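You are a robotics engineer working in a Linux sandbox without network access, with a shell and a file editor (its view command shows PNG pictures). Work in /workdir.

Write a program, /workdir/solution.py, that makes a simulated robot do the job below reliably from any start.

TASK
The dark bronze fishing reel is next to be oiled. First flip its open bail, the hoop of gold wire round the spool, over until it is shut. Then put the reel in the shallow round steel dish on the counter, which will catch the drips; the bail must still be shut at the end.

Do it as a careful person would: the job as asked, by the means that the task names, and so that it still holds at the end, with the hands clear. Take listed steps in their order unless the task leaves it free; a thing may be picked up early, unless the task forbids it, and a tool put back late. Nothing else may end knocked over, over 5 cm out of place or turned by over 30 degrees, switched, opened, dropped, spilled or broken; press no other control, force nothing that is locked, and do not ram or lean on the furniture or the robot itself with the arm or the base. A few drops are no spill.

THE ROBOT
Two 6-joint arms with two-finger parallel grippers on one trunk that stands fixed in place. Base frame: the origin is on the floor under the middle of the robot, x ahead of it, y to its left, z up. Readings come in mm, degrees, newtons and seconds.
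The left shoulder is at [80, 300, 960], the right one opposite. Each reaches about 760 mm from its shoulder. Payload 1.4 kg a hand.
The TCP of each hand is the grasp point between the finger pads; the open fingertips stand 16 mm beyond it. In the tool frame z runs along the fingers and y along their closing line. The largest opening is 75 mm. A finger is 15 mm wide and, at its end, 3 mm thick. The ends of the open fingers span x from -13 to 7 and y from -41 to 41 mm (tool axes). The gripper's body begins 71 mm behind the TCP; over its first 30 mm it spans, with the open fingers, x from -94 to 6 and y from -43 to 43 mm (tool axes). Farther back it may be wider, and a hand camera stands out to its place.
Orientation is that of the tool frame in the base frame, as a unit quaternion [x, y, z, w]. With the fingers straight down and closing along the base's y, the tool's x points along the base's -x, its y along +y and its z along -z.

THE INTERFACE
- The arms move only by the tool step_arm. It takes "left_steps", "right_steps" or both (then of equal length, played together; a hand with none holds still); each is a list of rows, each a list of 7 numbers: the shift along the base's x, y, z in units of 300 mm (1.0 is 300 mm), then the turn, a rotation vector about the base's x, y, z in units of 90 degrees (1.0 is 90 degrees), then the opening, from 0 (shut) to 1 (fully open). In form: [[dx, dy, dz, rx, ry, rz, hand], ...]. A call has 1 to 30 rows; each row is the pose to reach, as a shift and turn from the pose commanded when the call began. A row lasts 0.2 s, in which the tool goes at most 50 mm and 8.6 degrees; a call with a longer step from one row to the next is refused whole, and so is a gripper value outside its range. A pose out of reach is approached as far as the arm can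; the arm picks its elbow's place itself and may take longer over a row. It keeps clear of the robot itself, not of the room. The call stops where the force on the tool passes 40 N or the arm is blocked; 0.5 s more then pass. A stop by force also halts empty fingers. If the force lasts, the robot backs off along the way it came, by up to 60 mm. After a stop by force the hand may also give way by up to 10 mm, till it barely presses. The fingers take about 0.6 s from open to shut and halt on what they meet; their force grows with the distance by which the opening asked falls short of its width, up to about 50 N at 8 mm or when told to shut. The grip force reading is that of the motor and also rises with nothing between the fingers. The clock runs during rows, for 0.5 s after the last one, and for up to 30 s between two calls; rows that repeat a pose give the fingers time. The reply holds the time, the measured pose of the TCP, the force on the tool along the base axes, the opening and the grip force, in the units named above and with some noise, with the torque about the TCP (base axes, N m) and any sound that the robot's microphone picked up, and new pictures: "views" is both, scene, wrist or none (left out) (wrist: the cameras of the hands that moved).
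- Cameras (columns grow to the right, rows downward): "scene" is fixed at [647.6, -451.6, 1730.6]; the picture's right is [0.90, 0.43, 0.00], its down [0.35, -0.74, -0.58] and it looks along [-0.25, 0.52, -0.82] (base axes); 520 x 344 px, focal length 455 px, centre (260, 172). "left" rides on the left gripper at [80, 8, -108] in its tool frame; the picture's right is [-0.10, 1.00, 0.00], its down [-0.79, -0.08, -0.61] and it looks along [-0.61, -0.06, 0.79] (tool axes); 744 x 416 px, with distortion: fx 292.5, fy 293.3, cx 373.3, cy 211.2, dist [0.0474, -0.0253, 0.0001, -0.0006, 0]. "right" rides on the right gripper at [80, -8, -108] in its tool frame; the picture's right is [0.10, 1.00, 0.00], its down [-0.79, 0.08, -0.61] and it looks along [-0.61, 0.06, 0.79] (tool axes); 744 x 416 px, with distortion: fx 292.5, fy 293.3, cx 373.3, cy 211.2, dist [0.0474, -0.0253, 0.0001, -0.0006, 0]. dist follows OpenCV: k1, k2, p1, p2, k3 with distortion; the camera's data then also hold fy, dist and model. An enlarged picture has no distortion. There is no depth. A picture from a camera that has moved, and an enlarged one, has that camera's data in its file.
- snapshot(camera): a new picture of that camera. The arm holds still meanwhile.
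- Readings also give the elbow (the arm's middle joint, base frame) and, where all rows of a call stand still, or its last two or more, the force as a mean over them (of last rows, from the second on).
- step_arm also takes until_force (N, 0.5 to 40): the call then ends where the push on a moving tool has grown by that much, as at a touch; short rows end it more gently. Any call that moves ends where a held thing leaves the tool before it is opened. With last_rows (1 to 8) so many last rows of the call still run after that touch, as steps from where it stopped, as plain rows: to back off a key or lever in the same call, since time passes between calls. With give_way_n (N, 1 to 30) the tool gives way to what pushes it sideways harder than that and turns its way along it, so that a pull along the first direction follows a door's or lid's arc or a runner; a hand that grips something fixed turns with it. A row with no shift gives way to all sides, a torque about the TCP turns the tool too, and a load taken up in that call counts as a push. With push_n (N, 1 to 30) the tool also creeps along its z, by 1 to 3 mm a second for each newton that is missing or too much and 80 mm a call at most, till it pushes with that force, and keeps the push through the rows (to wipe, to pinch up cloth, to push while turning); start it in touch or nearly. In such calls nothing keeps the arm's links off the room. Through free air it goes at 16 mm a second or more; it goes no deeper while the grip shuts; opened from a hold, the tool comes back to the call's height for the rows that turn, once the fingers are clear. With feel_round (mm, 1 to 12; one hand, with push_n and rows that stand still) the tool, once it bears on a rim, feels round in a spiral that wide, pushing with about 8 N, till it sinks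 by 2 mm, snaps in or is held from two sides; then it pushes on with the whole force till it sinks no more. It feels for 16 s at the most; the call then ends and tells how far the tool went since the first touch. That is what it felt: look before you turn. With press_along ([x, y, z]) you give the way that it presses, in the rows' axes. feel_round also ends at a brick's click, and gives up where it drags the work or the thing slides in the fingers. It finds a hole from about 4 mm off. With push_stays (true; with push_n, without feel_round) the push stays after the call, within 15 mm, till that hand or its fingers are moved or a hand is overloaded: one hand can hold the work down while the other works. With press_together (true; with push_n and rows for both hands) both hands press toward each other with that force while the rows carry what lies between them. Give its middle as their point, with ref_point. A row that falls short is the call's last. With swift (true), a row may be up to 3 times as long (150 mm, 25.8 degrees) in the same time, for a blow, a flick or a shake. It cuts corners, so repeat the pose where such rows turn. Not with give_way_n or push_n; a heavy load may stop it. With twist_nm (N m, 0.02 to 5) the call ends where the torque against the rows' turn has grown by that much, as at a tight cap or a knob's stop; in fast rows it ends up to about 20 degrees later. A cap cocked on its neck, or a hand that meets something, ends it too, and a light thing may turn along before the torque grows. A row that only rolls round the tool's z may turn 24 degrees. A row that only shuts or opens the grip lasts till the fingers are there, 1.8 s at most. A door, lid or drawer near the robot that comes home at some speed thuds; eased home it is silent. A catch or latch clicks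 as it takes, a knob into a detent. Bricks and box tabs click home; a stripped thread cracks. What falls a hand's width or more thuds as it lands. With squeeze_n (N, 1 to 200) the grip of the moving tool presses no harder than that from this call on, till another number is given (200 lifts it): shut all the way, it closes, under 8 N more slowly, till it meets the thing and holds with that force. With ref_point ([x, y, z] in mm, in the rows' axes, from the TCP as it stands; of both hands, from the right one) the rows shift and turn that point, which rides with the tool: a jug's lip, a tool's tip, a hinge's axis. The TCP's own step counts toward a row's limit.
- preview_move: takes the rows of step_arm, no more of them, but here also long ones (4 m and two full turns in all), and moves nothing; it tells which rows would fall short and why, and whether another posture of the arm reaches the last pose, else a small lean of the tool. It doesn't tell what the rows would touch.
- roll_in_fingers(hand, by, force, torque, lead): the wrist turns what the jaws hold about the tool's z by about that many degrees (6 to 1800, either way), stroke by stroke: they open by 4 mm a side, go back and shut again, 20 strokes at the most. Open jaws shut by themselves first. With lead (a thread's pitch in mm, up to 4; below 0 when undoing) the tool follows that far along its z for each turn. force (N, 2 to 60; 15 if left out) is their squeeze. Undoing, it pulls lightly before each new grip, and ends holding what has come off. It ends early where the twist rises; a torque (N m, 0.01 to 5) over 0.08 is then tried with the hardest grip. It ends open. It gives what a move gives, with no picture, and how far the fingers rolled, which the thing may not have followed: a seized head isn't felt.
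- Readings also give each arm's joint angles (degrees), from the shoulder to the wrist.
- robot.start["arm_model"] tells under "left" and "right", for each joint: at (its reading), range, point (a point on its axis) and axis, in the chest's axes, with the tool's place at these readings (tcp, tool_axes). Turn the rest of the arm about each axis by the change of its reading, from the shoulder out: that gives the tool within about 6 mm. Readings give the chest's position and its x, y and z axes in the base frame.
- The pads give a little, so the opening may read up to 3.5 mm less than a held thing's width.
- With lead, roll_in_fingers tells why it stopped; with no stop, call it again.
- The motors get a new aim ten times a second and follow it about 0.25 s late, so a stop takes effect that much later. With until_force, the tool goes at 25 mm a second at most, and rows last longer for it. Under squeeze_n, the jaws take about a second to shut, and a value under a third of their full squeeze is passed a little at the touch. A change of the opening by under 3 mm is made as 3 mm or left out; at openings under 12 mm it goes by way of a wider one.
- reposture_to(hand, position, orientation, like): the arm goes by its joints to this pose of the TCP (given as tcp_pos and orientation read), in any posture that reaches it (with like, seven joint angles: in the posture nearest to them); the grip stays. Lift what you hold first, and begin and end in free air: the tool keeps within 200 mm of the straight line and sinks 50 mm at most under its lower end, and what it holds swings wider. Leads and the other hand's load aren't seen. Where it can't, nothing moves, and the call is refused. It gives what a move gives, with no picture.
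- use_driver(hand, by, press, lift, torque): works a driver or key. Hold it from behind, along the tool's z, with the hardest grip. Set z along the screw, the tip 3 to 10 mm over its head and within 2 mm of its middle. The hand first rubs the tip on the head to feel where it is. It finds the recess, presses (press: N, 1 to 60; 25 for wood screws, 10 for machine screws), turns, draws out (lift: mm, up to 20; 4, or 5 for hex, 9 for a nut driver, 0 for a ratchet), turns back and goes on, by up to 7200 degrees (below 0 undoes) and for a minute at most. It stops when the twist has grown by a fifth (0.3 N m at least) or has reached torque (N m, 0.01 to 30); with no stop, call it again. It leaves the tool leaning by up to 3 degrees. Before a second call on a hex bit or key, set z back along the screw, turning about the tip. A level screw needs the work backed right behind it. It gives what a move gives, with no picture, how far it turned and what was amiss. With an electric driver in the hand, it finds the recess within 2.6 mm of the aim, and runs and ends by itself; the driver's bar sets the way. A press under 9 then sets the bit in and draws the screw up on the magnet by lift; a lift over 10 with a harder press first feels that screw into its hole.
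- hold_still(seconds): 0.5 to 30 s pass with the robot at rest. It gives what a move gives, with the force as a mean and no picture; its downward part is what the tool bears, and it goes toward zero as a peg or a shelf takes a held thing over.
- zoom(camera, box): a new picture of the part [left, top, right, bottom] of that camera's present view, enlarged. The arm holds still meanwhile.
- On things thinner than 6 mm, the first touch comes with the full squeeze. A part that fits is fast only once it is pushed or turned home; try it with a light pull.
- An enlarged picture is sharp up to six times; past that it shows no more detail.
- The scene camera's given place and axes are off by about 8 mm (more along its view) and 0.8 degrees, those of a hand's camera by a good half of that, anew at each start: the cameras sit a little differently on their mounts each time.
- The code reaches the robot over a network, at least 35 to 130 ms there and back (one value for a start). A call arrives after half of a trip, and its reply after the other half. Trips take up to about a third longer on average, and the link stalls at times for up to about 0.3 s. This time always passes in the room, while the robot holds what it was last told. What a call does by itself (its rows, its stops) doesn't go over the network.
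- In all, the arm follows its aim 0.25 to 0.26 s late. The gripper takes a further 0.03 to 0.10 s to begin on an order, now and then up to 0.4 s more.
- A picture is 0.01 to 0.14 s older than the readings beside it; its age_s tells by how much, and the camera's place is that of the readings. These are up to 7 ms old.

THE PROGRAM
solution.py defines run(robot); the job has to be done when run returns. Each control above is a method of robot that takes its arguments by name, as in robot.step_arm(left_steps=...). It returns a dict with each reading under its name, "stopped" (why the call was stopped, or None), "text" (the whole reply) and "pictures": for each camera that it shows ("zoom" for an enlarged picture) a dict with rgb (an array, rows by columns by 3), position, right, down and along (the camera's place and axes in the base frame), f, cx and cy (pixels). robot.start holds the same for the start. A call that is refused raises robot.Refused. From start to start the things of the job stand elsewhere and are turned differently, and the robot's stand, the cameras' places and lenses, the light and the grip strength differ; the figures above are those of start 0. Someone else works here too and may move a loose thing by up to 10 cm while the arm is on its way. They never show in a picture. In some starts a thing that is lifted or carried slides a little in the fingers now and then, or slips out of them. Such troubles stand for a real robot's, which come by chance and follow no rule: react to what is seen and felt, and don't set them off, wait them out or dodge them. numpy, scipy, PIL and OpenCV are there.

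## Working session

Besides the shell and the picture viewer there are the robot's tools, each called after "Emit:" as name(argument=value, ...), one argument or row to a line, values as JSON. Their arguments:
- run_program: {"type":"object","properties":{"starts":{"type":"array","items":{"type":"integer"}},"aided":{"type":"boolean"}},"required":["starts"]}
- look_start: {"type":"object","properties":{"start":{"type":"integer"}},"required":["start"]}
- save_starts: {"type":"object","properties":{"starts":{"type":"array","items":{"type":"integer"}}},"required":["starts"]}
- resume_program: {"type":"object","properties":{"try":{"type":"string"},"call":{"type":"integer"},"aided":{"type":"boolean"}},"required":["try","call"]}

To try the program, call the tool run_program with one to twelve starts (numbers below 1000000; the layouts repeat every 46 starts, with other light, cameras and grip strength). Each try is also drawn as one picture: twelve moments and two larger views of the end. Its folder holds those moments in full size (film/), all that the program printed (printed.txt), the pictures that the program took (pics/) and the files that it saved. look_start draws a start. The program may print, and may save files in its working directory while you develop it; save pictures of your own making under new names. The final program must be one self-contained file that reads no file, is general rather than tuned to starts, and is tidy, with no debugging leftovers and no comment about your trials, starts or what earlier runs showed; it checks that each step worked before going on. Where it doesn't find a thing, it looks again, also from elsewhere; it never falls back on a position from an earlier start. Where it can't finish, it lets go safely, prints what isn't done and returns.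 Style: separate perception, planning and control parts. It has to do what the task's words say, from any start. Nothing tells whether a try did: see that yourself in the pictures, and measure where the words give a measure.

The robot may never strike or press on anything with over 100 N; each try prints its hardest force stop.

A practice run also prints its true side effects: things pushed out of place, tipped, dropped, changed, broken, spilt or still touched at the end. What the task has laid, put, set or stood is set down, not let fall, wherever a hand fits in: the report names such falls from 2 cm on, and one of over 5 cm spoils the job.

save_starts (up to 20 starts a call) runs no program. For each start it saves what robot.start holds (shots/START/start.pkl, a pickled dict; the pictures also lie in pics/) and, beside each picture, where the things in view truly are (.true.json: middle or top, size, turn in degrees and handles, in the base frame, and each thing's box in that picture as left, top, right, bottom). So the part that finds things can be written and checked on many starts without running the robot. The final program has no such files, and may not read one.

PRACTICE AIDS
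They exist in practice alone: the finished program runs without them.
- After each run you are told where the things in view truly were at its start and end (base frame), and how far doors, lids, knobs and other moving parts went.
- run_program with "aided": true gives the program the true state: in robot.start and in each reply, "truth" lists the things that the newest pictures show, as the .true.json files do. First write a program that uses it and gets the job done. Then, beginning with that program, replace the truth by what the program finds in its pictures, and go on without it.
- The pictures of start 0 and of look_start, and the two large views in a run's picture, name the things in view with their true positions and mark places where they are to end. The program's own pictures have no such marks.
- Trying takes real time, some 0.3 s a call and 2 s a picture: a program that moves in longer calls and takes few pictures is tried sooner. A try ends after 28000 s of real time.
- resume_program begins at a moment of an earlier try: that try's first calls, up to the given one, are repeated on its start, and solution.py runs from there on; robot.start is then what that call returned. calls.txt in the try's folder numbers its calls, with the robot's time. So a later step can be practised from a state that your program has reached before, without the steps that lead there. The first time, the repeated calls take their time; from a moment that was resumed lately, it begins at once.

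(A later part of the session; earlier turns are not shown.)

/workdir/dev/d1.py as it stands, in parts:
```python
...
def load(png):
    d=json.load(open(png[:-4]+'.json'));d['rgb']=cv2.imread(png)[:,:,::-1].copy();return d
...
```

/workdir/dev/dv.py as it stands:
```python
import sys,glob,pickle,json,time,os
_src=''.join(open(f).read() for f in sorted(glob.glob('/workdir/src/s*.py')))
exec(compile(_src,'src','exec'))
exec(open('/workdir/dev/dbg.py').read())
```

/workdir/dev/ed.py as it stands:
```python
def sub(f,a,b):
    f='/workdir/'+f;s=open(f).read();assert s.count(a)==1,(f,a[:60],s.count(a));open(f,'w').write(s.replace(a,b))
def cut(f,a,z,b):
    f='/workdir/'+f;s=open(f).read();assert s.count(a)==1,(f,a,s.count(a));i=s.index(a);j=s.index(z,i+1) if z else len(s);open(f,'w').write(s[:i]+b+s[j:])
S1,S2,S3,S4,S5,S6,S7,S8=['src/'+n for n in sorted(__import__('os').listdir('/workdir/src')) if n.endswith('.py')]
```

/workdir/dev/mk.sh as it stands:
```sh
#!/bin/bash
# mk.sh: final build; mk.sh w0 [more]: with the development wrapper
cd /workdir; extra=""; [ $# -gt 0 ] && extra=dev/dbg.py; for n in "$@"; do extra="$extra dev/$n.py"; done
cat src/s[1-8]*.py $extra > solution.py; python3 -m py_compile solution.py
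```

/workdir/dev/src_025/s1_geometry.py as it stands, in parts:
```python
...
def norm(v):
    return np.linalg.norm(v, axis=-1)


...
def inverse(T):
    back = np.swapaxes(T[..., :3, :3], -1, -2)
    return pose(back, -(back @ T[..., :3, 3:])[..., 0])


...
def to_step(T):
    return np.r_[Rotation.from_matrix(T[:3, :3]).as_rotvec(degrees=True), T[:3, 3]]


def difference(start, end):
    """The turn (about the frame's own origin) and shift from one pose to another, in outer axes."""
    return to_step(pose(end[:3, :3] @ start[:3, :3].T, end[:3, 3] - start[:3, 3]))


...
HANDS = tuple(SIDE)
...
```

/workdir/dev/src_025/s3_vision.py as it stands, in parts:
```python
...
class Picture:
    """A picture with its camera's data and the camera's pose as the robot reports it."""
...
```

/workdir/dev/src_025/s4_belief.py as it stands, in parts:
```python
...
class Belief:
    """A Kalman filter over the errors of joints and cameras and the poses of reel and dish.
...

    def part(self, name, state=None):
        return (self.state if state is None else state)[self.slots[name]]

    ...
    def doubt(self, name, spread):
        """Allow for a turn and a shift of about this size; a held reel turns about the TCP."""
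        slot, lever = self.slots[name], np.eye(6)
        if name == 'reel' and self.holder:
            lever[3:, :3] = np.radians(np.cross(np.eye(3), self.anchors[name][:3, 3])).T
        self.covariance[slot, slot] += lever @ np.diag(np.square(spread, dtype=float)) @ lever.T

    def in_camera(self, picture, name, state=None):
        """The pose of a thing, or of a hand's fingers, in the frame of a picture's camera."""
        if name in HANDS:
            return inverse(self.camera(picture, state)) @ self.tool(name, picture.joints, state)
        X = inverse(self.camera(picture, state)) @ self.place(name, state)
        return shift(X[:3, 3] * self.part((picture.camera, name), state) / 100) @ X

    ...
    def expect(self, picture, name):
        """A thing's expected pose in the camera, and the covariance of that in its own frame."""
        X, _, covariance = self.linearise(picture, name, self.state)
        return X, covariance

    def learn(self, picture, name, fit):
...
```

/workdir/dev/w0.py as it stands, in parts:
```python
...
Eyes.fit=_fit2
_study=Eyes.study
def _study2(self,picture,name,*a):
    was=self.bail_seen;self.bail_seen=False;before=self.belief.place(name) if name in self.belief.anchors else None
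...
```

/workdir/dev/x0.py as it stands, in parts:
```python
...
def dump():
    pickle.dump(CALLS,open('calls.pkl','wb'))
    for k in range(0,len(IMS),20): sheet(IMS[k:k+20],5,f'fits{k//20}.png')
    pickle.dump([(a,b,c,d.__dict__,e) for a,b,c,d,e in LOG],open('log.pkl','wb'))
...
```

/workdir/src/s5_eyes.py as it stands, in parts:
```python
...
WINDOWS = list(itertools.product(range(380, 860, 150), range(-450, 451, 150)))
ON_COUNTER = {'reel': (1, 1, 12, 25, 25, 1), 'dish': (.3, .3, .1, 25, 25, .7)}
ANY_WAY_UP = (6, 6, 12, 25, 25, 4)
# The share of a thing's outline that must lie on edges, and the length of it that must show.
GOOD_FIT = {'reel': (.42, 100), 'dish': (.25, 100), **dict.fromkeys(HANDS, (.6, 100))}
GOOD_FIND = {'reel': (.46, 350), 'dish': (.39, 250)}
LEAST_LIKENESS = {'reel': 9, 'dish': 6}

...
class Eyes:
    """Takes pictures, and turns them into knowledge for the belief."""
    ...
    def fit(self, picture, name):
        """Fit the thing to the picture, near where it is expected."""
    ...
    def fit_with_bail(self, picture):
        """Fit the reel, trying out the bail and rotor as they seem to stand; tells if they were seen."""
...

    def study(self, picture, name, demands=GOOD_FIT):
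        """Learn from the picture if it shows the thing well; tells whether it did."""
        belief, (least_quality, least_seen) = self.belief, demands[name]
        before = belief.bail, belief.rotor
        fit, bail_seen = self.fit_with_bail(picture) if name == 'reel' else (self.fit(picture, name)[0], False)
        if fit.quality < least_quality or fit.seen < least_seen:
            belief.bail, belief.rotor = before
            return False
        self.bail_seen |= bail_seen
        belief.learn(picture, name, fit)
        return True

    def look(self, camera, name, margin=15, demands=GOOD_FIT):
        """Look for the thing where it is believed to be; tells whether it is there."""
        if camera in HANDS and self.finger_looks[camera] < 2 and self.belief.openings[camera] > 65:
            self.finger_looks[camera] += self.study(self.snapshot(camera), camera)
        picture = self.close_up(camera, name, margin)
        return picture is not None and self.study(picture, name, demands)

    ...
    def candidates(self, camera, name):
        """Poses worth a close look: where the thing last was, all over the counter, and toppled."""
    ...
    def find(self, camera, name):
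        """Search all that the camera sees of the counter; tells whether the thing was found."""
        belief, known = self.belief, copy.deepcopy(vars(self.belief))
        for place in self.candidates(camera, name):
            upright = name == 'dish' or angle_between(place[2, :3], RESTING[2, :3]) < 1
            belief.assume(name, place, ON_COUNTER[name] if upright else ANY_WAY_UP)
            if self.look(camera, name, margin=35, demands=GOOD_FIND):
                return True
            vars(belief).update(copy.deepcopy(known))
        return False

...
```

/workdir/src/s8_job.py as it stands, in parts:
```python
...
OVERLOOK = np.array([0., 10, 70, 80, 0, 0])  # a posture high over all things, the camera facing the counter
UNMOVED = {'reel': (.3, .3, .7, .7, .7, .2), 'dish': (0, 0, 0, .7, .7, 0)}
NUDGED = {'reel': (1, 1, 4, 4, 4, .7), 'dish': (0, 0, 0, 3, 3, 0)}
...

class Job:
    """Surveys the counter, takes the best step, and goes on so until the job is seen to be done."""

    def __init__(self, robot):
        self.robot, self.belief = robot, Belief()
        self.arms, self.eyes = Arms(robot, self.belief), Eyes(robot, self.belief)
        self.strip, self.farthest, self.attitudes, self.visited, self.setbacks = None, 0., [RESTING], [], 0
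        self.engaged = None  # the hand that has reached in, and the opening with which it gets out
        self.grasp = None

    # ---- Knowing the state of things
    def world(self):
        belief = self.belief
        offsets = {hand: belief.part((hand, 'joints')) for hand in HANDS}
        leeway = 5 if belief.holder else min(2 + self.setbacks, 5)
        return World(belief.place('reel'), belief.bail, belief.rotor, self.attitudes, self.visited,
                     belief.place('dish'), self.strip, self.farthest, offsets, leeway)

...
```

```bash
cd /workdir; cat > dev/v9.py <<'EOF'
exec(open('/workdir/dev/dv.py').read())
def one(f):
    LOG=pickle.load(open(f,'rb'));out=[];seen=set()
    for k,(cam,data,name,bd,_) in enumerate(LOG):
        if cam=='scene' or name!='reel' or bd['holder']: continue
        if k+1<len(LOG) and LOG[k+1][1] is data: continue
        b=Belief();b.__dict__.update(copy.deepcopy(bd));e=Eyes.__new__(Eyes);e.belief=b;p=Picture(cam,data)
        X,cov=b.expect(p,name);fit,v=e.fit(p,name);b.expect=lambda *a:(X,cov*9);wide,_=e.fit(p,name)
        st=to_step(inverse(X)@wide.pose);d=difference(fit.pose,wide.pose)
        out.append((f.split('/')[-2],k,cam,cam in seen,fit.quality,wide.quality,np.sqrt(st@np.linalg.inv(cov)@st),norm(st[:3]),norm(st[3:]),norm(d[:3]),norm(d[3:])))
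        if fit.quality>.42: seen.add(cam)
    return out
if __name__=='__main__':
    from multiprocessing import Pool
    with Pool(2) as p: R=sum(p.map(one,sorted(glob.glob('/workdir/runs/02[4-7]*/log.pkl')),1),[])
    pickle.dump(R,open('/tmp/v9.pkl','wb'))
    for s in (False,True): print('later' if s else 'first',np.percentile([r[6] for r in R if r[3]==s and r[5]>.46],[25,50,75,90,97,100]),sum(r[3]==s for r in R))
    for r in R:
        if r[5]>r[4]+.03 or r[5]<r[4]-.05 or r[6]>4.5 and r[5]>.4: print('%s #%d %s later=%d q %.2f wide %.2f maha %.1f inn %.1fdeg %.1fmm  fit-wide %.1f %.1f'%r)
EOF
time OMP_NUM_THREADS=1 python3 dev/v9.py
```

```text
first [ 1.5  2.2  2.8  3.6  4.1 11. ] 62
later [1.6 2.2 2.8 3.5 4.5 6.1] 187
024_start114 #17 left later=1 q 0.65 wide 0.66 maha 6.1 inn 8.1deg 2.8mm  fit-wide 0.5 0.3
024_start114 #30 right later=0 q 0.67 wide 0.68 maha 4.5 inn 4.4deg 35.8mm  fit-wide 0.2 0.2
024_start124 #6 left later=1 q 0.29 wide 0.34 maha 7.9 inn 7.0deg 3.3mm  fit-wide 7.3 2.8
024_start129 #3 left later=0 q 0.51 wide 0.61 maha 3.6 inn 11.6deg 21.8mm  fit-wide 2.8 2.0
024_start129 #14 right later=1 q 0.57 wide 0.53 maha 6.1 inn 5.0deg 6.2mm  fit-wide 5.3 4.7
024_start129 #19 right later=1 q 0.60 wide 0.64 maha 4.0 inn 3.2deg 3.2mm  fit-wide 2.5 0.4
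024_start133 #19 left later=1 q 0.59 wide 0.61 maha 4.8 inn 8.3deg 7.7mm  fit-wide 2.5 3.2
024_start134 #13 right later=0 q 0.52 wide 0.62 maha 11.0 inn 4.4deg 24.0mm  fit-wide 1.9 2.4
025_start160 #20 left later=1 q 0.58 wide 0.59 maha 4.6 inn 1.3deg 7.6mm  fit-wide 0.1 0.8
026_start200 #41 right later=1 q 0.52 wide 0.53 maha 5.5 inn 5.3deg 3.9mm  fit-wide 0.5 0.2
026_start200 #42 right later=1 q 0.58 wide 0.62 maha 4.8 inn 3.3deg 3.2mm  fit-wide 0.6 1.0
027_start221 #3 left later=0 q 0.40 wide 0.62 maha 3.6 inn 10.7deg 11.8mm  fit-wide 5.2 5.1
027_start221 #5 left later=0 q 0.41 wide 0.59 maha 3.1 inn 10.5deg 11.7mm  fit-wide 6.7 5.1
027_start221 #7 left later=0 q 0.42 wide 0.60 maha 3.3 inn 10.9deg 9.8mm  fit-wide 6.3 5.0
027_start237 #18 left later=1 q 0.63 wide 0.63 maha 4.5 inn 1.0deg 13.9mm  fit-wide 0.1 0.3
real	3m55.827s
user	6m54.211s
sys	0m2.465s
```

```bash
cd /workdir; cat > /tmp/e.py <<'EOF'
exec(open('dev/ed.py').read())
sub(S4,'''    def part(self, name, state=None):''','''    def saved(self):
        return copy.deepcopy(vars(self))

    def restore(self, saved):
        vars(self).update(saved)

    def part(self, name, state=None):''')
cut(S5,"    def study(self, picture, name, demands=GOOD_FIT):","    def look(self, camera",'''    def fit_reel(self, picture):
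        """Where a first fit is unclear, try again with allowance for a nudge and for play in the wrist."""
        belief = self.belief
        first = self.fit_with_bail(picture)
        if first[0].quality < CLEAR_FIT and not belief.holder:
            known = belief.saved()
            belief.doubt('reel', NUDGED['reel'])
            if picture.camera in HANDS:
                belief.doubt((picture.camera, 'joints'), WRIST_PLAY)
            second = self.fit_with_bail(picture)
            if second[0].quality > first[0].quality + .04:
                return second
            belief.restore(known)
        return first

    def study(self, picture, name, demands=GOOD_FIT):
        """Learn from the picture if it shows the thing well; tells whether it did."""
        belief, (least_quality, least_seen) = self.belief, demands[name]
        known = belief.saved()
        fit, bail_seen = self.fit_reel(picture) if name == 'reel' else (self.fit(picture, name)[0], False)
        if fit.quality < least_quality or fit.seen < least_seen:
            belief.restore(known)
            return False
        self.bail_seen |= bail_seen
        belief.learn(picture, name, fit)
        return True

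''')
sub(S5,'''        belief, known = self.belief, copy.deepcopy(vars(self.belief))
        for place in self.candidates(camera, name):
''','''        belief = self.belief
        for place in self.candidates(camera, name):
            known = belief.saved()
''')
sub(S5,"            vars(belief).update(copy.deepcopy(known))\n","            belief.restore(known)\n")
cut(S5,"ON_COUNTER = {","# The share of",'''# How far (turn and shift) a thing may be from where it is believed to be, case by case.
UNMOVED = {'reel': (.3, .3, .7, .7, .7, .2), 'dish': (0, 0, 0, .7, .7, 0)}
NUDGED = {'reel': (1, 1, 4, 4, 4, .7), 'dish': (0, 0, 0, 3, 3, 0)}
ON_COUNTER = {'reel': (1, 1, 12, 25, 25, 1), 'dish': (.3, .3, .1, 25, 25, .7)}
ANY_WAY_UP = (6, 6, 12, 25, 25, 4)
SETTLED, SLID = (2, 4, 2, 1, 1, 1), (12, 12, 12, 5, 3, 5)  # of the reel in the fingers, in tool axes
WRIST_PLAY = (0, 0, 0, 4, 4, 5)  # of an arm's joints
''')
sub(S5,"LEAST_LIKENESS = {","CLEAR_FIT = .55\nLEAST_LIKENESS = {")
cut(S8,"UNMOVED = {","\n\nclass Job","")
# dev wrapper: report the fit that was used
sub('dev/w0.py',"_study=Eyes.study\n","_fr=Eyes.fit_reel\ndef _fr2(self,picture):\n    r=_fr(self,picture);self.last=r[0];return r\nEyes.fit_reel=_fr2\n_study=Eyes.study\n")
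EOF
python3 /tmp/e.py; sed -n 1,18p src/s8*.py; cat > /tmp/g.py <<'EOF'
exec(open('/workdir/dev/dv.py').read())
for run,k in (('027_start221',3),('027_start221',5),('027_start221',7),('027_start221',9),('024_start129',3),('024_start134',13),('024_start124',6),('026_start200',41),('026_start200',9),('026_start200',12),('026_start200',19),('026_start200',17)):
    cam,data,name,bd,_=pickle.load(open(f'/workdir/runs/{run}/log.pkl','rb'))[k]
    b=Belief();b.__dict__.update(copy.deepcopy(bd));e=Eyes.__new__(Eyes);e.belief=b;p=Picture(cam,data);q=e.fit(p,name)[0].quality
    t=time.time();fit,bs=e.fit_reel(p);P=b.place('reel');b.learn(p,'reel',fit)
    print(run,k,cam,'%.2f -> %.2f'%(q,fit.quality),bs,b.bail,b.rotor,'%.1fs'%(time.time()-t),difference(P,b.place('reel')),b.part((cam,'joints')) if cam!='scene' else '',difference(b.in_camera(p,'reel'),fit.pose))
EOF
OMP_NUM_THREADS=1 python3 /tmp/g.py
```

```text
# ======================================================================================
# The job
# ======================================================================================

MOST_STEPS, MOST_REPEATS = 30, 4
EMPTY = 4.  # shut fingers that are no farther apart hold nothing
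PROPPED = 10.  # a hand that stays this far over its goal is held up by something
OVERLOOK = np.array([0., 10, 70, 80, 0, 0])  # a posture high over all things, the camera facing the counter


class Job:
    """Surveys the counter, takes the best step, and goes on so until the job is seen to be done."""

    def __init__(self, robot):
        self.robot, self.belief = robot, Belief()
        self.arms, self.eyes = Arms(robot, self.belief), Eyes(robot, self.belief)
027_start221 3 left 0.40 -> 0.61 True 118 0 1.7s [ 0.5 -0.1  1.5  0.6 -8.4 -0. ] [ 0.6  1.  -1.3  3.1 -0.1 -9.3] [-0.1 -0.   0.1  0.  -0.  -0. ]
027_start221 5 left 0.41 -> 0.59 True 118 0 2.9s [  0.6  -0.2   0.8  -1.8 -14.2  -0. ] [ 0.2  1.  -1.3  3.2  0.4 -8.9] [-0.  -0.   0.1  0.  -0.  -0. ]
027_start221 7 left 0.42 -> 0.60 True 118 0 4.0s [  0.6  -0.2  -0.4 -16.5  -4.7   0. ] [ 0.1  1.1 -1.3  3.   0.1 -9.3] [-0.  -0.   0.1  0.  -0.  -0. ]
027_start221 9 left 0.22 -> 0.22 False 118 0 11.6s [ -5.2  -4.1  -8.5 -26.7   2.1   1.8] [ 0.1  1.6 -0.9  3.6 -1.1  0.6] [ 0. -0. -0. -0.  0. -0.]
024_start129 3 left 0.51 -> 0.60 True 118 0 1.3s [  0.6  -0.2   0.1   0.8 -10.   -0.1] [ 0.8  0.9 -1.3  3.5  1.  -9.3] [-0.   0.   0.1  0.  -0.   0. ]
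024_start134 13 right 0.52 -> 0.66 True 0 -2 2.2s [-0.2  0.7  1.9 -5.4 -5.1  0.4] [ 0.6  0.6 -1.4  0.6  0.2 -1.8] [-0.   0.1  0.1 -0.1  0.1 -0.1]
024_start124 6 left 0.29 -> 0.29 True 118 171 1.4s [ 0.6  0.2  0.  -0.5  2.6  0.1] [ 0.7  1.7 -1.1  2.5  1.   0.5] [ 0.   0.   0.3  0.2 -0.3 -0. ]
026_start200 41 right 0.52 -> 0.52 True 118 83 1.3s [-2.4  0.2 -1.2 -0.5  1.   1.7] [-1.2  0.7 -0.8  1.6  0.1 -3.9] [ 0.8  0.8  0.3 -0.   0.4 -0.4]
026_start200 9 scene 0.14 -> 0.14 False 118 0 1.2s [ -5.1  -1.4  -4.7 -23.3  11.2   1.8]  [-0.1 -0.   0.1 -0.  -0.2  0. ]
026_start200 12 scene 0.30 -> 0.39 True 118 56 6.8s [ -3.9 -13.   -3.    9.9  -4.4  -0.3]  [-0.1  0.  -0.   0.   0.  -0. ]
026_start200 19 left 0.49 -> 0.49 False 118 0 7.4s [ 3.9 -6.9 24.8  8.7 18.9  1.4] [ 0.   0.8 -1.2  0.   0.5 -2.4] [-0.   0.1  0.   0.   0.  -0. ]
026_start200 17 left 0.14 -> 0.19 False 118 0 2.2s [ -0.6   3.3 -12.5  -6.   17.6   2. ] [ -0.5   1.3  -1.   -9.   -5.9 -11.6] [ 0.1 -0.1  0.   0.1  0.1 -0.1]
```

```bash
cd /workdir; dev/mk.sh w0; cp -r src dev/src_028
```

```text
(no output)
```

Emit:
run_program(
  starts=[200,211,207,208,209,210,212,213,214,216,225,226],
)

```text
start 200: the program ran to its end; ended at 274 s after 118 calls; force stops 0; side effects: none; picture: runs/028_start200/film.png
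truly, at the start (base frame, mm): bronze reel bail middle [651.0, -13.0, 986.0], turned to 118.0 degrees (shut 0.0, open 118.0); bronze reel middle [618.0, 53.0, 949.0], turned 161.0 degrees; parts dish middle [557.0, -179.0, 911.0], turned 105.0 degrees; bronze reel rotor middle [618.0, 13.0, 960.0], turned to -2.8 degrees (shut 0.0, open 360.0); bronze reel anti-reverse switch middle [595.0, -9.0, 944.0], turned to -22.0 degrees (shut -22.0, open 22.0); bronze reel spool middle [635.0, 12.0, 980.0], turned 161.0 degrees
truly, at the end (base frame, mm): bronze reel bail middle [578.0, -159.0, 1004.0], turned to -0.0 degrees (shut 0.0, open 118.0); bronze reel middle [530.0, -181.0, 951.0], turned -90.0 degrees; parts dish middle [557.0, -179.0, 911.0], turned 105.0 degrees; bronze reel drag knob middle [552.0, -132.0, 1003.0], turned -90.0 degrees; bronze reel spool middle [559.0, -150.0, 982.0], turned -90.0 degrees; bronze reel rotor middle [565.0, -166.0, 963.0], turned to -0.5 degrees (shut 0.0, open 360.0)
truly, parts that move: bronze reel bail turns from 0 (shut) to 118 (open) degrees: 118 at the start, -0 to 118 on the way, -0 at the end; bronze reel rotor turns from 0 (shut) to 360 (open) degrees: -2.8 at the start, -3.6 to 3 on the way, -0.5 at the end; bronze reel anti-reverse switch turns from -22 (shut) to 22 (open) degrees: -22 at the start, -22 to -22 on the way, -22 at the end; small silver reel rotor turns from 0 (shut) to 360 (open) degrees: -0 at the start, -0 to -0 on the way, -0 at the end; small silver reel bail turns from 0 (shut) to 118 (open) degrees: -0 at the start, -0 to -0 on the way, -0 at the end; small silver reel crank turns from 0 (shut) to 360 (open) degrees: -0 at the start, -0 to -0 on the way, -0 at the end; small silver reel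 grip turns from 0 (shut) to 360 (open) degrees: 0 at the start, 0 to 0 on the way, 0 at the end; bronze reel crank turns from 0 (shut) to 360 (open) degrees: -0.5 at the start, -0.7 to 0.6 on the way, -0.1 at the end
Done: the bail is shut and the reel lies in the dish.
Tl(132,15) Fl(49,6) Ll(67,21) calls 118 t 273 cpu 114 fails 1

start 211: the program ran to its end; ended at 309 s after 149 calls; force stops 0; side effects: none; picture: runs/028_start211/film.png
truly, at the start (base frame, mm): bronze reel bail middle [696.0, 130.0, 987.0], turned to 118.0 degrees (shut 0.0, open 118.0); bronze reel middle [709.0, 202.0, 949.0], turned 124.0 degrees; parts dish middle [676.0, -205.0, 911.0], turned -126.0 degrees; bronze reel rotor middle [686.0, 170.0, 960.0], turned to -1.7 degrees (shut 0.0, open 360.0); bronze reel spool middle [698.0, 160.0, 980.0], turned 124.0 degrees; bronze reel drag knob middle [713.0, 148.0, 1002.0], turned 124.0 degrees; bronze reel grip middle [729.0, 106.0, 917.0], turned to 1.9 degrees (shut 0.0, open 360.0)
truly, at the end (base frame, mm): bronze reel bail middle [642.0, -207.0, 1004.0], turned to -0.0 degrees (shut 0.0, open 118.0); bronze reel middle [693.0, -213.0, 951.0], turned 60.0 degrees; parts dish middle [674.0, -204.0, 911.0], turned -125.0 degrees; bronze reel drag knob middle [650.0, -244.0, 1004.0], turned 60.0 degrees
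truly, parts that move: bronze reel bail turns from 0 (shut) to 118 (open) degrees: 118 at the start, -0 to 118 on the way, -0 at the end; bronze reel rotor turns from 0 (shut) to 360 (open) degrees: -1.7 at the start, -3.6 to 5.8 on the way, 3.1 at the end; bronze reel grip turns from 0 (shut) to 360 (open) degrees: 1.9 at the start, 0.7 to 22.3 on the way, 22.3 at the end; small silver reel rotor turns from 0 (shut) to 360 (open) degrees: -0 at the start, -0 to -0 on the way, -0 at the end; small silver reel bail turns from 0 (shut) to 118 (open) degrees: -0 at the start, -0 to -0 on the way, -0 at the end; small silver reel crank turns from 0 (shut) to 360 (open) degrees: -0 at the start, -0 to -0 on the way, -0 at the end; small silver reel grip turns from 0 (shut) to 360 (open) degrees: 0 at the start, 0 to 0 on the way, 0 at the end; bronze reel anti-reverse switch turns from -22 (shut) to 22 (open) degrees: -22 at the start, -22 to -22 on the way, -22 at the end
Done: the bail is shut and the reel lies in the dish.
Tl(179,17) Sr(-97,25) Fr(-16,17) Lr(-78,30) calls 149 t 308 cpu 105 fails 1

start 207: the program ran to its end; ended at 229 s after 115 calls; force stops 0; side effects: none; picture: runs/028_start207/film.png
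truly, at the start (base frame, mm): bronze reel bail middle [812.0, 107.0, 987.0], turned to 118.0 degrees (shut 0.0, open 118.0); bronze reel middle [742.0, 126.0, 949.0], turned -150.0 degrees; parts dish middle [538.0, -22.0, 911.0], turned -125.0 degrees; bronze reel rotor middle [771.0, 100.0, 960.0], turned to -1.1 degrees (shut 0.0, open 360.0); bronze reel crank middle [792.0, 111.0, 917.0], turned to -0.2 degrees (shut 0.0, open 360.0); bronze reel spool middle [783.0, 112.0, 980.0], turned -150.0 degrees; bronze reel drag knob middle [796.0, 126.0, 1002.0], turned -150.0 degrees
truly, at the end (base frame, mm): bronze reel bail middle [564.0, -23.0, 1004.0], turned to -0.0 degrees (shut 0.0, open 118.0); bronze reel middle [513.0, -10.0, 950.0], turned -130.0 degrees; parts dish middle [536.0, -24.0, 911.0], turned -124.0 degrees
truly, parts that move: bronze reel bail turns from 0 (shut) to 118 (open) degrees: 118 at the start, -0 to 118 on the way, -0 at the end; bronze reel rotor turns from 0 (shut) to 360 (open) degrees: -1.1 at the start, -3.6 to 0.1 on the way, 0.1 at the end; bronze reel crank turns from 0 (shut) to 360 (open) degrees: -0.2 at the start, -0.7 to -0 on the way, 0 at the end; bronze reel grip turns from 0 (shut) to 360 (open) degrees: 3.7 at the start, 3.7 to 9.1 on the way, 7.9 at the end; medium silver reel rotor turns from 0 (shut) to 360 (open) degrees: -0 at the start, -0 to -0 on the way, -0 at the end; bronze reel anti-reverse switch turns from -22 (shut) to 22 (open) degrees: -22 at the start, -22 to -22 on the way, -22 at the end; small silver reel rotor turns from 0 (shut) to 360 (open) degrees: -0 at the start, -0 to -0 on the way, -0 at the end; small silver reel bail turns from 0 (shut) to 118 (open) degrees: -0 at the start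, -0 to -0 on the way, -0 at the end
Done: the bail is shut and the reel lies in the dish.
Tl(147,17) Fl(49,6) Ll(67,21) calls 115 t 228 cpu 72 fails 0

start 208: the program ran to its end; ended at 180 s after 77 calls; force stops 0; side effects: none; picture: runs/028_start208/film.png
truly, at the start (base frame, mm): bronze reel bail middle [581.0, 207.0, 987.0], turned to 118.0 degrees (shut 0.0, open 118.0); bronze reel middle [513.0, 232.0, 949.0], turned -156.0 degrees; parts dish middle [460.0, -247.0, 911.0], turned 173.0 degrees; bronze reel rotor middle [540.0, 204.0, 960.0], turned to -1.7 degrees (shut 0.0, open 360.0); bronze reel spool middle [553.0, 214.0, 980.0], turned -156.0 degrees; bronze reel drag knob middle [567.0, 226.0, 1002.0], turned -156.0 degrees; bronze reel crank middle [562.0, 212.0, 917.0], turned to -0.3 degrees (shut 0.0, open 360.0); bronze reel grip middle [612.0, 234.0, 917.0], turned to 1.9 degrees (shut 0.0, open 360.0)
truly, at the end (base frame, mm): bronze reel bail middle [486.0, -255.0, 1003.0], turned to -0.0 degrees (shut 0.0, open 118.0); bronze reel middle [441.0, -225.0, 951.0], turned -149.0 degrees; parts dish middle [460.0, -247.0, 911.0], turned 173.0 degrees; bronze reel anti-reverse switch middle [475.0, -280.0, 950.0], turned to -22.0 degrees (shut -22.0, open 22.0); bronze reel spool middle [483.0, -234.0, 982.0], turned -149.0 degrees; bronze reel drag knob middle [495.0, -218.0, 1003.0], turned -149.0 degrees; bronze reel rotor middle [472.0, -247.0, 963.0], turned to -2.7 degrees (shut 0.0, open 360.0); bronze reel crank middle [492.0, -239.0, 920.0], turned to -0.5 degrees (shut 0.0, open 360.0)
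truly, parts that move: bronze reel bail turns from 0 (shut) to 118 (open) degrees: 118 at the start, -0 to 118 on the way, -0 at the end; bronze reel rotor turns from 0 (shut) to 360 (open) degrees: -1.7 at the start, -2.7 to -1.6 on the way, -2.7 at the end; bronze reel crank turns from 0 (shut) to 360 (open) degrees: -0.3 at the start, -0.5 to -0.3 on the way, -0.5 at the end; bronze reel grip turns from 0 (shut) to 360 (open) degrees: 1.9 at the start, 1.9 to 44.5 on the way, 44.3 at the end; bronze reel anti-reverse switch turns from -22 (shut) to 22 (open) degrees: -22 at the start, -22 to -22 on the way, -22 at the end; small silver reel rotor turns from 0 (shut) to 360 (open) degrees: -0 at the start, -0 to -0 on the way, -0 at the end; small silver reel bail turns from 0 (shut) to 118 (open) degrees: -0 at the start, -0 to -0 on the way, -0 at the end; small silver reel crank turns from 0 (shut) to 360 (open) degrees: -0 at the start, -0 to -0 on the way, -0 at the end
Done: the bail is shut and the reel lies in the dish.
Fl(83,11) Ll(67,21) calls 77 t 179 cpu 74 fails 0

start 209: the program ran to its end; ended at 159 s after 74 calls; force stops 0; side effects: none; picture: runs/028_start209/film.png
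truly, at the start (base frame, mm): bronze reel bail middle [682.0, 167.0, 986.0], turned to 118.0 degrees (shut 0.0, open 118.0); bronze reel middle [610.0, 175.0, 949.0], turned -143.0 degrees; parts dish middle [593.0, -136.0, 911.0], turned -37.0 degrees; bronze reel rotor middle [642.0, 154.0, 960.0], turned to -2.8 degrees (shut 0.0, open 360.0); bronze reel crank middle [661.0, 167.0, 917.0], turned to -0.5 degrees (shut 0.0, open 360.0); bronze reel spool middle [652.0, 167.0, 980.0], turned -143.0 degrees; bronze reel drag knob middle [663.0, 182.0, 1002.0], turned -143.0 degrees; bronze reel grip middle [705.0, 200.0, 917.0], turned to 1.9 degrees (shut 0.0, open 360.0)
truly, at the end (base frame, mm): bronze reel bail middle [628.0, -134.0, 1003.0], turned to -0.0 degrees (shut 0.0, open 118.0); bronze reel middle [575.0, -120.0, 951.0], turned -130.0 degrees; parts dish middle [594.0, -136.0, 911.0], turned -37.0 degrees
truly, parts that move: bronze reel bail turns from 0 (shut) to 118 (open) degrees: 118 at the start, -0 to 118 on the way, -0 at the end; bronze reel rotor turns from 0 (shut) to 360 (open) degrees: -2.8 at the start, -3.7 to -2.8 on the way, -3.5 at the end; bronze reel crank turns from 0 (shut) to 360 (open) degrees: -0.5 at the start, -0.7 to -0.5 on the way, -0.7 at the end; bronze reel grip turns from 0 (shut) to 360 (open) degrees: 1.9 at the start, -2.5 to 3.3 on the way, -2.5 at the end; small silver reel rotor turns from 0 (shut) to 360 (open) degrees: -0 at the start, -0 to -0 on the way, -0 at the end; small silver reel bail turns from 0 (shut) to 118 (open) degrees: -0 at the start, -0 to -0 on the way, -0 at the end; bronze reel anti-reverse switch turns from -22 (shut) to 22 (open) degrees: -22 at the start, -22 to -22 on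 the way, -22 at the end; small silver reel crank turns from 0 (shut) to 360 (open) degrees: -0 at the start, -0 to -0 on the way, -0 at the end
Done: the bail is shut and the reel lies in the dish.
Fl(71,1) Ll(67,21) calls 74 t 158 cpu 57 fails 0

start 210: the program ran to its end; ended at 212 s after 110 calls; force stops 0; side effects: none; picture: runs/028_start210/film.png
truly, at the start (base frame, mm): bronze reel bail middle [644.0, 117.0, 986.0], turned to 118.0 degrees (shut 0.0, open 118.0); bronze reel middle [632.0, 189.0, 949.0], turned 143.0 degrees; parts dish middle [530.0, -162.0, 911.0], turned -114.0 degrees; bronze reel anti-reverse switch middle [592.0, 138.0, 944.0], turned to -22.0 degrees (shut -22.0, open 22.0); bronze reel rotor middle [621.0, 152.0, 960.0], turned to -2.8 degrees (shut 0.0, open 360.0); bronze reel spool middle [636.0, 146.0, 980.0], turned 143.0 degrees; bronze reel drag knob middle [653.0, 139.0, 1002.0], turned 143.0 degrees; bronze reel crank middle [638.0, 137.0, 917.0], turned to -0.5 degrees (shut 0.0, open 360.0); bronze reel grip middle [683.0, 104.0, 917.0], turned to 1.9 degrees (shut 0.0, open 360.0)
truly, at the end (base frame, mm): bronze reel bail middle [427.0, -207.0, 1003.0], turned to -0.0 degrees (shut 0.0, open 118.0); bronze reel middle [479.0, -191.0, 951.0], turned 82.0 degrees; parts dish middle [456.0, -188.0, 911.0], turned -113.0 degrees; bronze reel drag knob middle [451.0, -237.0, 1003.0], turned 82.0 degrees; bronze reel spool middle [446.0, -218.0, 982.0], turned 82.0 degrees; bronze reel grip middle [431.0, -277.0, 917.0], turned to 6.4 degrees (shut 0.0, open 360.0); bronze reel rotor middle [442.0, -201.0, 963.0], turned to -3.1 degrees (shut 0.0, open 360.0); bronze reel anti-reverse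 switch middle [414.0, -183.0, 950.0], turned to -22.0 degrees (shut -22.0, open 22.0); bronze reel crank middle [436.0, -222.0, 920.0], turned to -0.6 degrees (shut 0.0, open 360.0)
truly, parts that move: bronze reel bail turns from 0 (shut) to 118 (open) degrees: 118 at the start, -0 to 118 on the way, -0 at the end; bronze reel anti-reverse switch turns from -22 (shut) to 22 (open) degrees: -22 at the start, -22 to -22 on the way, -22 at the end; bronze reel rotor turns from 0 (shut) to 360 (open) degrees: -2.8 at the start, -3.6 to -2.8 on the way, -3.1 at the end; bronze reel crank turns from 0 (shut) to 360 (open) degrees: -0.5 at the start, -0.7 to -0.5 on the way, -0.6 at the end; bronze reel grip turns from 0 (shut) to 360 (open) degrees: 1.9 at the start, 1.9 to 6.4 on the way, 6.4 at the end; small silver reel rotor turns from 0 (shut) to 360 (open) degrees: -0 at the start, -0 to -0 on the way, -0 at the end; small silver reel bail turns from 0 (shut) to 118 (open) degrees: -0 at the start, -0 to -0 on the way, -0 at the end; small silver reel crank turns from 0 (shut) to 360 (open) degrees: -0 at the start, -0 to -0 on the way, -0 at the end
Done: the bail is shut and the reel lies in the dish.
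Tl(179,17) Fr(-41,11) Lr(-64,40) calls 110 t 211 cpu 77 fails 3

start 212: the program ran to its end; ended at 268 s after 115 calls; force stops 0; side effects: none; picture: runs/028_start212/film.png
truly, at the start (base frame, mm): bronze reel bail middle [418.0, 10.0, 987.0], turned to 118.0 degrees (shut 0.0, open 118.0); bronze reel middle [489.0, -6.0, 949.0], turned 32.0 degrees; parts dish middle [506.0, -229.0, 911.0], turned -18.0 degrees; bronze reel anti-reverse switch middle [456.0, 51.0, 944.0], turned to -22.0 degrees (shut -22.0, open 22.0); bronze reel rotor middle [459.0, 19.0, 960.0], turned to -1.7 degrees (shut 0.0, open 360.0); bronze reel spool middle [448.0, 7.0, 980.0], turned 32.0 degrees; bronze reel drag knob middle [435.0, -7.0, 1002.0], turned 32.0 degrees; bronze reel crank middle [438.0, 8.0, 917.0], turned to -0.3 degrees (shut 0.0, open 360.0); bronze reel grip middle [392.0, -21.0, 917.0], turned to 1.9 degrees (shut 0.0, open 360.0)
truly, at the end (base frame, mm): bronze reel bail middle [477.0, -215.0, 1003.0], turned to -0.0 degrees (shut 0.0, open 118.0); bronze reel middle [516.0, -253.0, 951.0], turned 20.0 degrees; parts dish middle [506.0, -229.0, 911.0], turned -18.0 degrees; bronze reel drag knob middle [462.0, -250.0, 1003.0], turned 20.0 degrees; bronze reel spool middle [477.0, -236.0, 982.0], turned 20.0 degrees; bronze reel grip middle [418.0, -251.0, 917.0], turned to 2.2 degrees (shut 0.0, open 360.0); bronze reel rotor middle [489.0, -225.0, 963.0], turned to -3.4 degrees (shut 0.0, open 360.0); bronze reel crank middle [468.0, -230.0, 920.0], turned to -0.7 degrees (shut 0.0, open 360.0); bronze reel anti-reverse switch middle [492.0, -192.0, 950.0], turned to -22.0 degrees (shut -22.0, open 22.0)
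truly, parts that move: bronze reel bail turns from 0 (shut) to 118 (open) degrees: 118 at the start, -0 to 118 on the way, -0 at the end; bronze reel anti-reverse switch turns from -22 (shut) to 22 (open) degrees: -22 at the start, -22 to -22 on the way, -22 at the end; bronze reel rotor turns from 0 (shut) to 360 (open) degrees: -1.7 at the start, -3.5 to -1.7 on the way, -3.4 at the end; bronze reel crank turns from 0 (shut) to 360 (open) degrees: -0.3 at the start, -0.7 to -0.3 on the way, -0.7 at the end; bronze reel grip turns from 0 (shut) to 360 (open) degrees: 1.9 at the start, 1.9 to 2.3 on the way, 2.2 at the end; small silver reel rotor turns from 0 (shut) to 360 (open) degrees: -0 at the start, -0 to -0 on the way, -0 at the end; small silver reel bail turns from 0 (shut) to 118 (open) degrees: -0 at the start, -0 to -0 on the way, -0 at the end; small silver reel crank turns from 0 (shut) to 360 (open) degrees: -0 at the start, -0 to -0 on the way, -0 at the end
Done: the bail is shut and the reel lies in the dish.
Fr(19,23) Lr(20,45) calls 115 t 268 cpu 122 fails 14

start 213: the program ran to its end; ended at 157 s after 74 calls; force stops 0; side effects: none; picture: runs/028_start213/film.png
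truly, at the start (base frame, mm): bronze reel bail middle [613.0, 206.0, 987.0], turned to 118.0 degrees (shut 0.0, open 118.0); bronze reel middle [544.0, 183.0, 949.0], turned -116.0 degrees; parts dish middle [407.0, -186.0, 911.0], turned -116.0 degrees; bronze reel drag knob middle [589.0, 212.0, 1002.0], turned -116.0 degrees; bronze reel spool middle [586.0, 194.0, 980.0], turned -116.0 degrees; bronze reel rotor middle [583.0, 178.0, 960.0], turned to -0.7 degrees (shut 0.0, open 360.0); bronze reel crank middle [595.0, 198.0, 917.0], turned to -0.1 degrees (shut 0.0, open 360.0); bronze reel grip middle [619.0, 247.0, 917.0], turned to 3.7 degrees (shut 0.0, open 360.0); bronze reel anti-reverse switch middle [602.0, 152.0, 944.0], turned to -22.0 degrees (shut -22.0, open 22.0)
truly, at the end (base frame, mm): bronze reel bail middle [438.0, -183.0, 1003.0], turned to -0.0 degrees (shut 0.0, open 118.0); bronze reel middle [384.0, -178.0, 951.0], turned -121.0 degrees; parts dish middle [407.0, -186.0, 911.0], turned -116.0 degrees; bronze reel spool middle [425.0, -166.0, 982.0], turned -121.0 degrees; bronze reel rotor middle [422.0, -183.0, 963.0], turned to -3.4 degrees (shut 0.0, open 360.0); bronze reel drag knob middle [428.0, -147.0, 1003.0], turned -121.0 degrees; bronze reel anti-reverse switch middle [441.0, -211.0, 950.0], turned to -22.0 degrees (shut -22.0, open 22.0); bronze reel crank middle [436.0, -166.0, 920.0], turned to -0.7 degrees (shut 0.0, open 360.0); bronze reel grip middle [461.0, -118.0, 917.0], turned to 4.6 degrees (shut 0.0, open 360.0)
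truly, parts that move: bronze reel bail turns from 0 (shut) to 118 (open) degrees: 118 at the start, -0 to 118 on the way, -0 at the end; bronze reel rotor turns from 0 (shut) to 360 (open) degrees: -0.7 at the start, -3.5 to -0.7 on the way, -3.4 at the end; bronze reel crank turns from 0 (shut) to 360 (open) degrees: -0.1 at the start, -0.7 to -0.1 on the way, -0.7 at the end; bronze reel grip turns from 0 (shut) to 360 (open) degrees: 3.7 at the start, 3.6 to 4.6 on the way, 4.6 at the end; bronze reel anti-reverse switch turns from -22 (shut) to 22 (open) degrees: -22 at the start, -22 to -22 on the way, -22 at the end; small silver reel rotor turns from 0 (shut) to 360 (open) degrees: -0 at the start, -0 to -0 on the way, -0 at the end; small silver reel bail turns from 0 (shut) to 118 (open) degrees: -0 at the start, -0 to -0 on the way, -0 at the end; small silver reel crank turns from 0 (shut) to 360 (open) degrees: -0 at the start, -0 to -0 on the way, -0 at the end
Done: the bail is shut and the reel lies in the dish.
Fl(33,24) Ll(61,37) calls 74 t 156 cpu 57 fails 0

start 214: the program ran to its end; ended at 162 s after 74 calls; force stops 0; side effects: none; picture: runs/028_start214/film.png
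truly, at the start (base frame, mm): bronze reel bail middle [513.0, 180.0, 987.0], turned to 118.0 degrees (shut 0.0, open 118.0); bronze reel middle [561.0, 125.0, 949.0], turned -4.0 degrees; parts dish middle [535.0, -68.0, 911.0], turned -173.0 degrees; bronze reel grip middle [473.0, 169.0, 917.0], turned to 1.9 degrees (shut 0.0, open 360.0); bronze reel crank middle [528.0, 166.0, 917.0], turned to -0.3 degrees (shut 0.0, open 360.0); bronze reel spool middle [535.0, 159.0, 980.0], turned -4.0 degrees; bronze reel rotor middle [551.0, 163.0, 960.0], turned to -1.7 degrees (shut 0.0, open 360.0); bronze reel drag knob middle [517.0, 155.0, 1002.0], turned -4.0 degrees
truly, at the end (base frame, mm): bronze reel bail middle [516.0, -40.0, 1004.0], turned to -0.0 degrees (shut 0.0, open 118.0); bronze reel middle [530.0, -92.0, 951.0], turned -8.0 degrees; parts dish middle [534.0, -68.0, 911.0], turned -173.0 degrees
truly, parts that move: bronze reel bail turns from 0 (shut) to 118 (open) degrees: 118 at the start, -0 to 118 on the way, -0 at the end; bronze reel grip turns from 0 (shut) to 360 (open) degrees: 1.9 at the start, 1.9 to 2 on the way, 2 at the end; bronze reel crank turns from 0 (shut) to 360 (open) degrees: -0.3 at the start, -0.7 to -0.3 on the way, -0.5 at the end; bronze reel rotor turns from 0 (shut) to 360 (open) degrees: -1.7 at the start, -3.5 to -1.7 on the way, -2.5 at the end; bronze reel anti-reverse switch turns from -22 (shut) to 22 (open) degrees: -22 at the start, -22 to -22 on the way, -22 at the end
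Done: the bail is shut and the reel lies in the dish.
Fr(30,13) Ll(-64,40) calls 74 t 160 cpu 58 fails 0

start 216: the program ran to its end; ended at 241 s after 113 calls; force stops 0; side effects: none; picture: runs/028_start216/film.png
truly, at the start (base frame, mm): bronze reel bail middle [592.0, 82.0, 986.0], turned to 118.0 degrees (shut 0.0, open 118.0); bronze reel middle [617.0, 150.0, 949.0], turned 114.0 degrees; parts dish middle [530.0, 30.0, 911.0], turned -100.0 degrees; bronze reel rotor middle [589.0, 123.0, 960.0], turned to -2.8 degrees (shut 0.0, open 360.0); bronze reel crank middle [597.0, 102.0, 917.0], turned to -0.5 degrees (shut 0.0, open 360.0); bronze reel spool middle [599.0, 111.0, 980.0], turned 114.0 degrees; bronze reel drag knob middle [611.0, 97.0, 1002.0], turned 114.0 degrees; bronze reel grip middle [619.0, 52.0, 917.0], turned to 1.8 degrees (shut 0.0, open 360.0)
truly, at the end (base frame, mm): bronze reel bail middle [506.0, 30.0, 1006.0], turned to -0.0 degrees (shut 0.0, open 118.0); bronze reel middle [548.0, 9.0, 951.0], turned 40.0 degrees; parts dish middle [531.0, 29.0, 911.0], turned -100.0 degrees
truly, parts that move: bronze reel bail turns from 0 (shut) to 118 (open) degrees: 118 at the start, -0 to 118 on the way, -0 at the end; bronze reel rotor turns from 0 (shut) to 360 (open) degrees: -2.8 at the start, -3.6 to 15.6 on the way, 12.1 at the end; bronze reel crank turns from 0 (shut) to 360 (open) degrees: -0.5 at the start, -0.7 to 3 on the way, 2.3 at the end; bronze reel grip turns from 0 (shut) to 360 (open) degrees: 1.8 at the start, 1.8 to 53.7 on the way, 53.7 at the end; small silver reel rotor turns from 0 (shut) to 360 (open) degrees: -0 at the start, -0 to -0 on the way, -0 at the end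; bronze reel anti-reverse switch turns from -22 (shut) to 22 (open) degrees: -22 at the start, -22 to -22 on the way, -22 at the end; medium silver reel rotor turns from 0 (shut) to 360 (open) degrees: -0 at the start, -0 to -0 on the way, -0 at the end; medium silver reel crank turns from 0 (shut) to 360 (open) degrees: -0 at the start, -0 to -0 on the way, -0 at the end
Done: the bail is shut and the reel lies in the dish.
Sl(-97,25) Fr(-10,14) Ll(-64,40) calls 113 t 240 cpu 91 fails 0

start 225: the program ran to its end; ended at 176 s after 71 calls; force stops 0; side effects: none; picture: runs/028_start225/film.png
truly, at the start (base frame, mm): bronze reel bail middle [527.0, 173.0, 987.0], turned to 118.0 degrees (shut 0.0, open 118.0); bronze reel middle [464.0, 211.0, 949.0], turned -166.0 degrees; parts dish middle [505.0, -103.0, 911.0], turned -103.0 degrees; bronze reel rotor middle [486.0, 178.0, 960.0], turned to -1.8 degrees (shut 0.0, open 360.0); bronze reel spool middle [500.0, 186.0, 980.0], turned -166.0 degrees; bronze reel drag knob middle [516.0, 195.0, 1002.0], turned -166.0 degrees; bronze reel crank middle [509.0, 182.0, 917.0], turned to -0.3 degrees (shut 0.0, open 360.0); bronze reel grip middle [562.0, 195.0, 917.0], turned to 1.9 degrees (shut 0.0, open 360.0)
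truly, at the end (base frame, mm): bronze reel bail middle [528.0, -110.0, 1004.0], turned to -0.0 degrees (shut 0.0, open 118.0); bronze reel middle [485.0, -81.0, 951.0], turned -148.0 degrees; parts dish middle [505.0, -103.0, 911.0], turned -103.0 degrees; bronze reel anti-reverse switch middle [520.0, -136.0, 950.0], turned to -22.0 degrees (shut -22.0, open 22.0)
truly, parts that move: bronze reel bail turns from 0 (shut) to 118 (open) degrees: 118 at the start, -0 to 118 on the way, -0 at the end; bronze reel rotor turns from 0 (shut) to 360 (open) degrees: -1.8 at the start, -3 to 1.1 on the way, 1.1 at the end; bronze reel crank turns from 0 (shut) to 360 (open) degrees: -0.3 at the start, -0.6 to 0.2 on the way, 0.2 at the end; bronze reel grip turns from 0 (shut) to 360 (open) degrees: 1.9 at the start, 1.9 to 18.1 on the way, 17.6 at the end; bronze reel anti-reverse switch turns from -22 (shut) to 22 (open) degrees: -22 at the start, -22 to -22 on the way, -22 at the end; small silver reel rotor turns from 0 (shut) to 360 (open) degrees: -0 at the start, -0 to -0 on the way, -0 at the end; small silver reel crank turns from 0 (shut) to 360 (open) degrees: -0 at the start, -0 to -0 on the way, -0 at the end; small silver reel grip turns from 0 (shut) to 360 (open) degrees: 0 at the start, 0 to 0 on the way, 0 at the end
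Done: the bail is shut and the reel lies in the dish.
Fl(83,11) Ll(81,33) calls 71 t 175 cpu 82 fails 1

start 226: the program ran to its end; ended at 164 s after 77 calls; force stops 0; side effects: none; picture: runs/028_start226/film.png
truly, at the start (base frame, mm): bronze reel bail middle [555.0, 240.0, 986.0], turned to 118.0 degrees (shut 0.0, open 118.0); bronze reel middle [556.0, 167.0, 949.0], turned -45.0 degrees; parts dish middle [724.0, -81.0, 911.0], turned 95.0 degrees; bronze reel grip middle [518.0, 258.0, 917.0], turned to 1.6 degrees (shut 0.0, open 360.0); bronze reel drag knob middle [542.0, 219.0, 1002.0], turned -45.0 degrees; bronze reel spool middle [559.0, 210.0, 980.0], turned -45.0 degrees; bronze reel rotor middle [573.0, 202.0, 960.0], turned to -2.8 degrees (shut 0.0, open 360.0)
truly, at the end (base frame, mm): bronze reel bail middle [705.0, -54.0, 1003.0], turned to -0.0 degrees (shut 0.0, open 118.0); bronze reel middle [711.0, -109.0, 951.0], turned -20.0 degrees; parts dish middle [721.0, -80.0, 911.0], turned 95.0 degrees
truly, parts that move: bronze reel bail turns from 0 (shut) to 118 (open) degrees: 118 at the start, -0 to 118 on the way, -0 at the end; bronze reel grip turns from 0 (shut) to 360 (open) degrees: 1.6 at the start, 1 to 2.9 on the way, 1.1 at the end; bronze reel rotor turns from 0 (shut) to 360 (open) degrees: -2.8 at the start, -3.6 to -2.8 on the way, -3.2 at the end; bronze reel crank turns from 0 (shut) to 360 (open) degrees: -0.5 at the start, -0.7 to -0.5 on the way, -0.6 at the end; small silver reel rotor turns from 0 (shut) to 360 (open) degrees: -0 at the start, -0 to -0 on the way, -0 at the end; small silver reel crank turns from 0 (shut) to 360 (open) degrees: -0 at the start, -0 to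 -0 on the way, -0 at the end; large silver reel bail turns from 0 (shut) to 118 (open) degrees: -0 at the start, -0 to -0 on the way, -0 at the end; large silver reel rotor turns from 0 (shut) to 360 (open) degrees: 0 at the start, 0 to 0 on the way, 0 at the end
Done: the bail is shut and the reel lies in the dish.
Fl(-2,13) Lr(61,15) calls 77 t 163 cpu 58 fails 0
```

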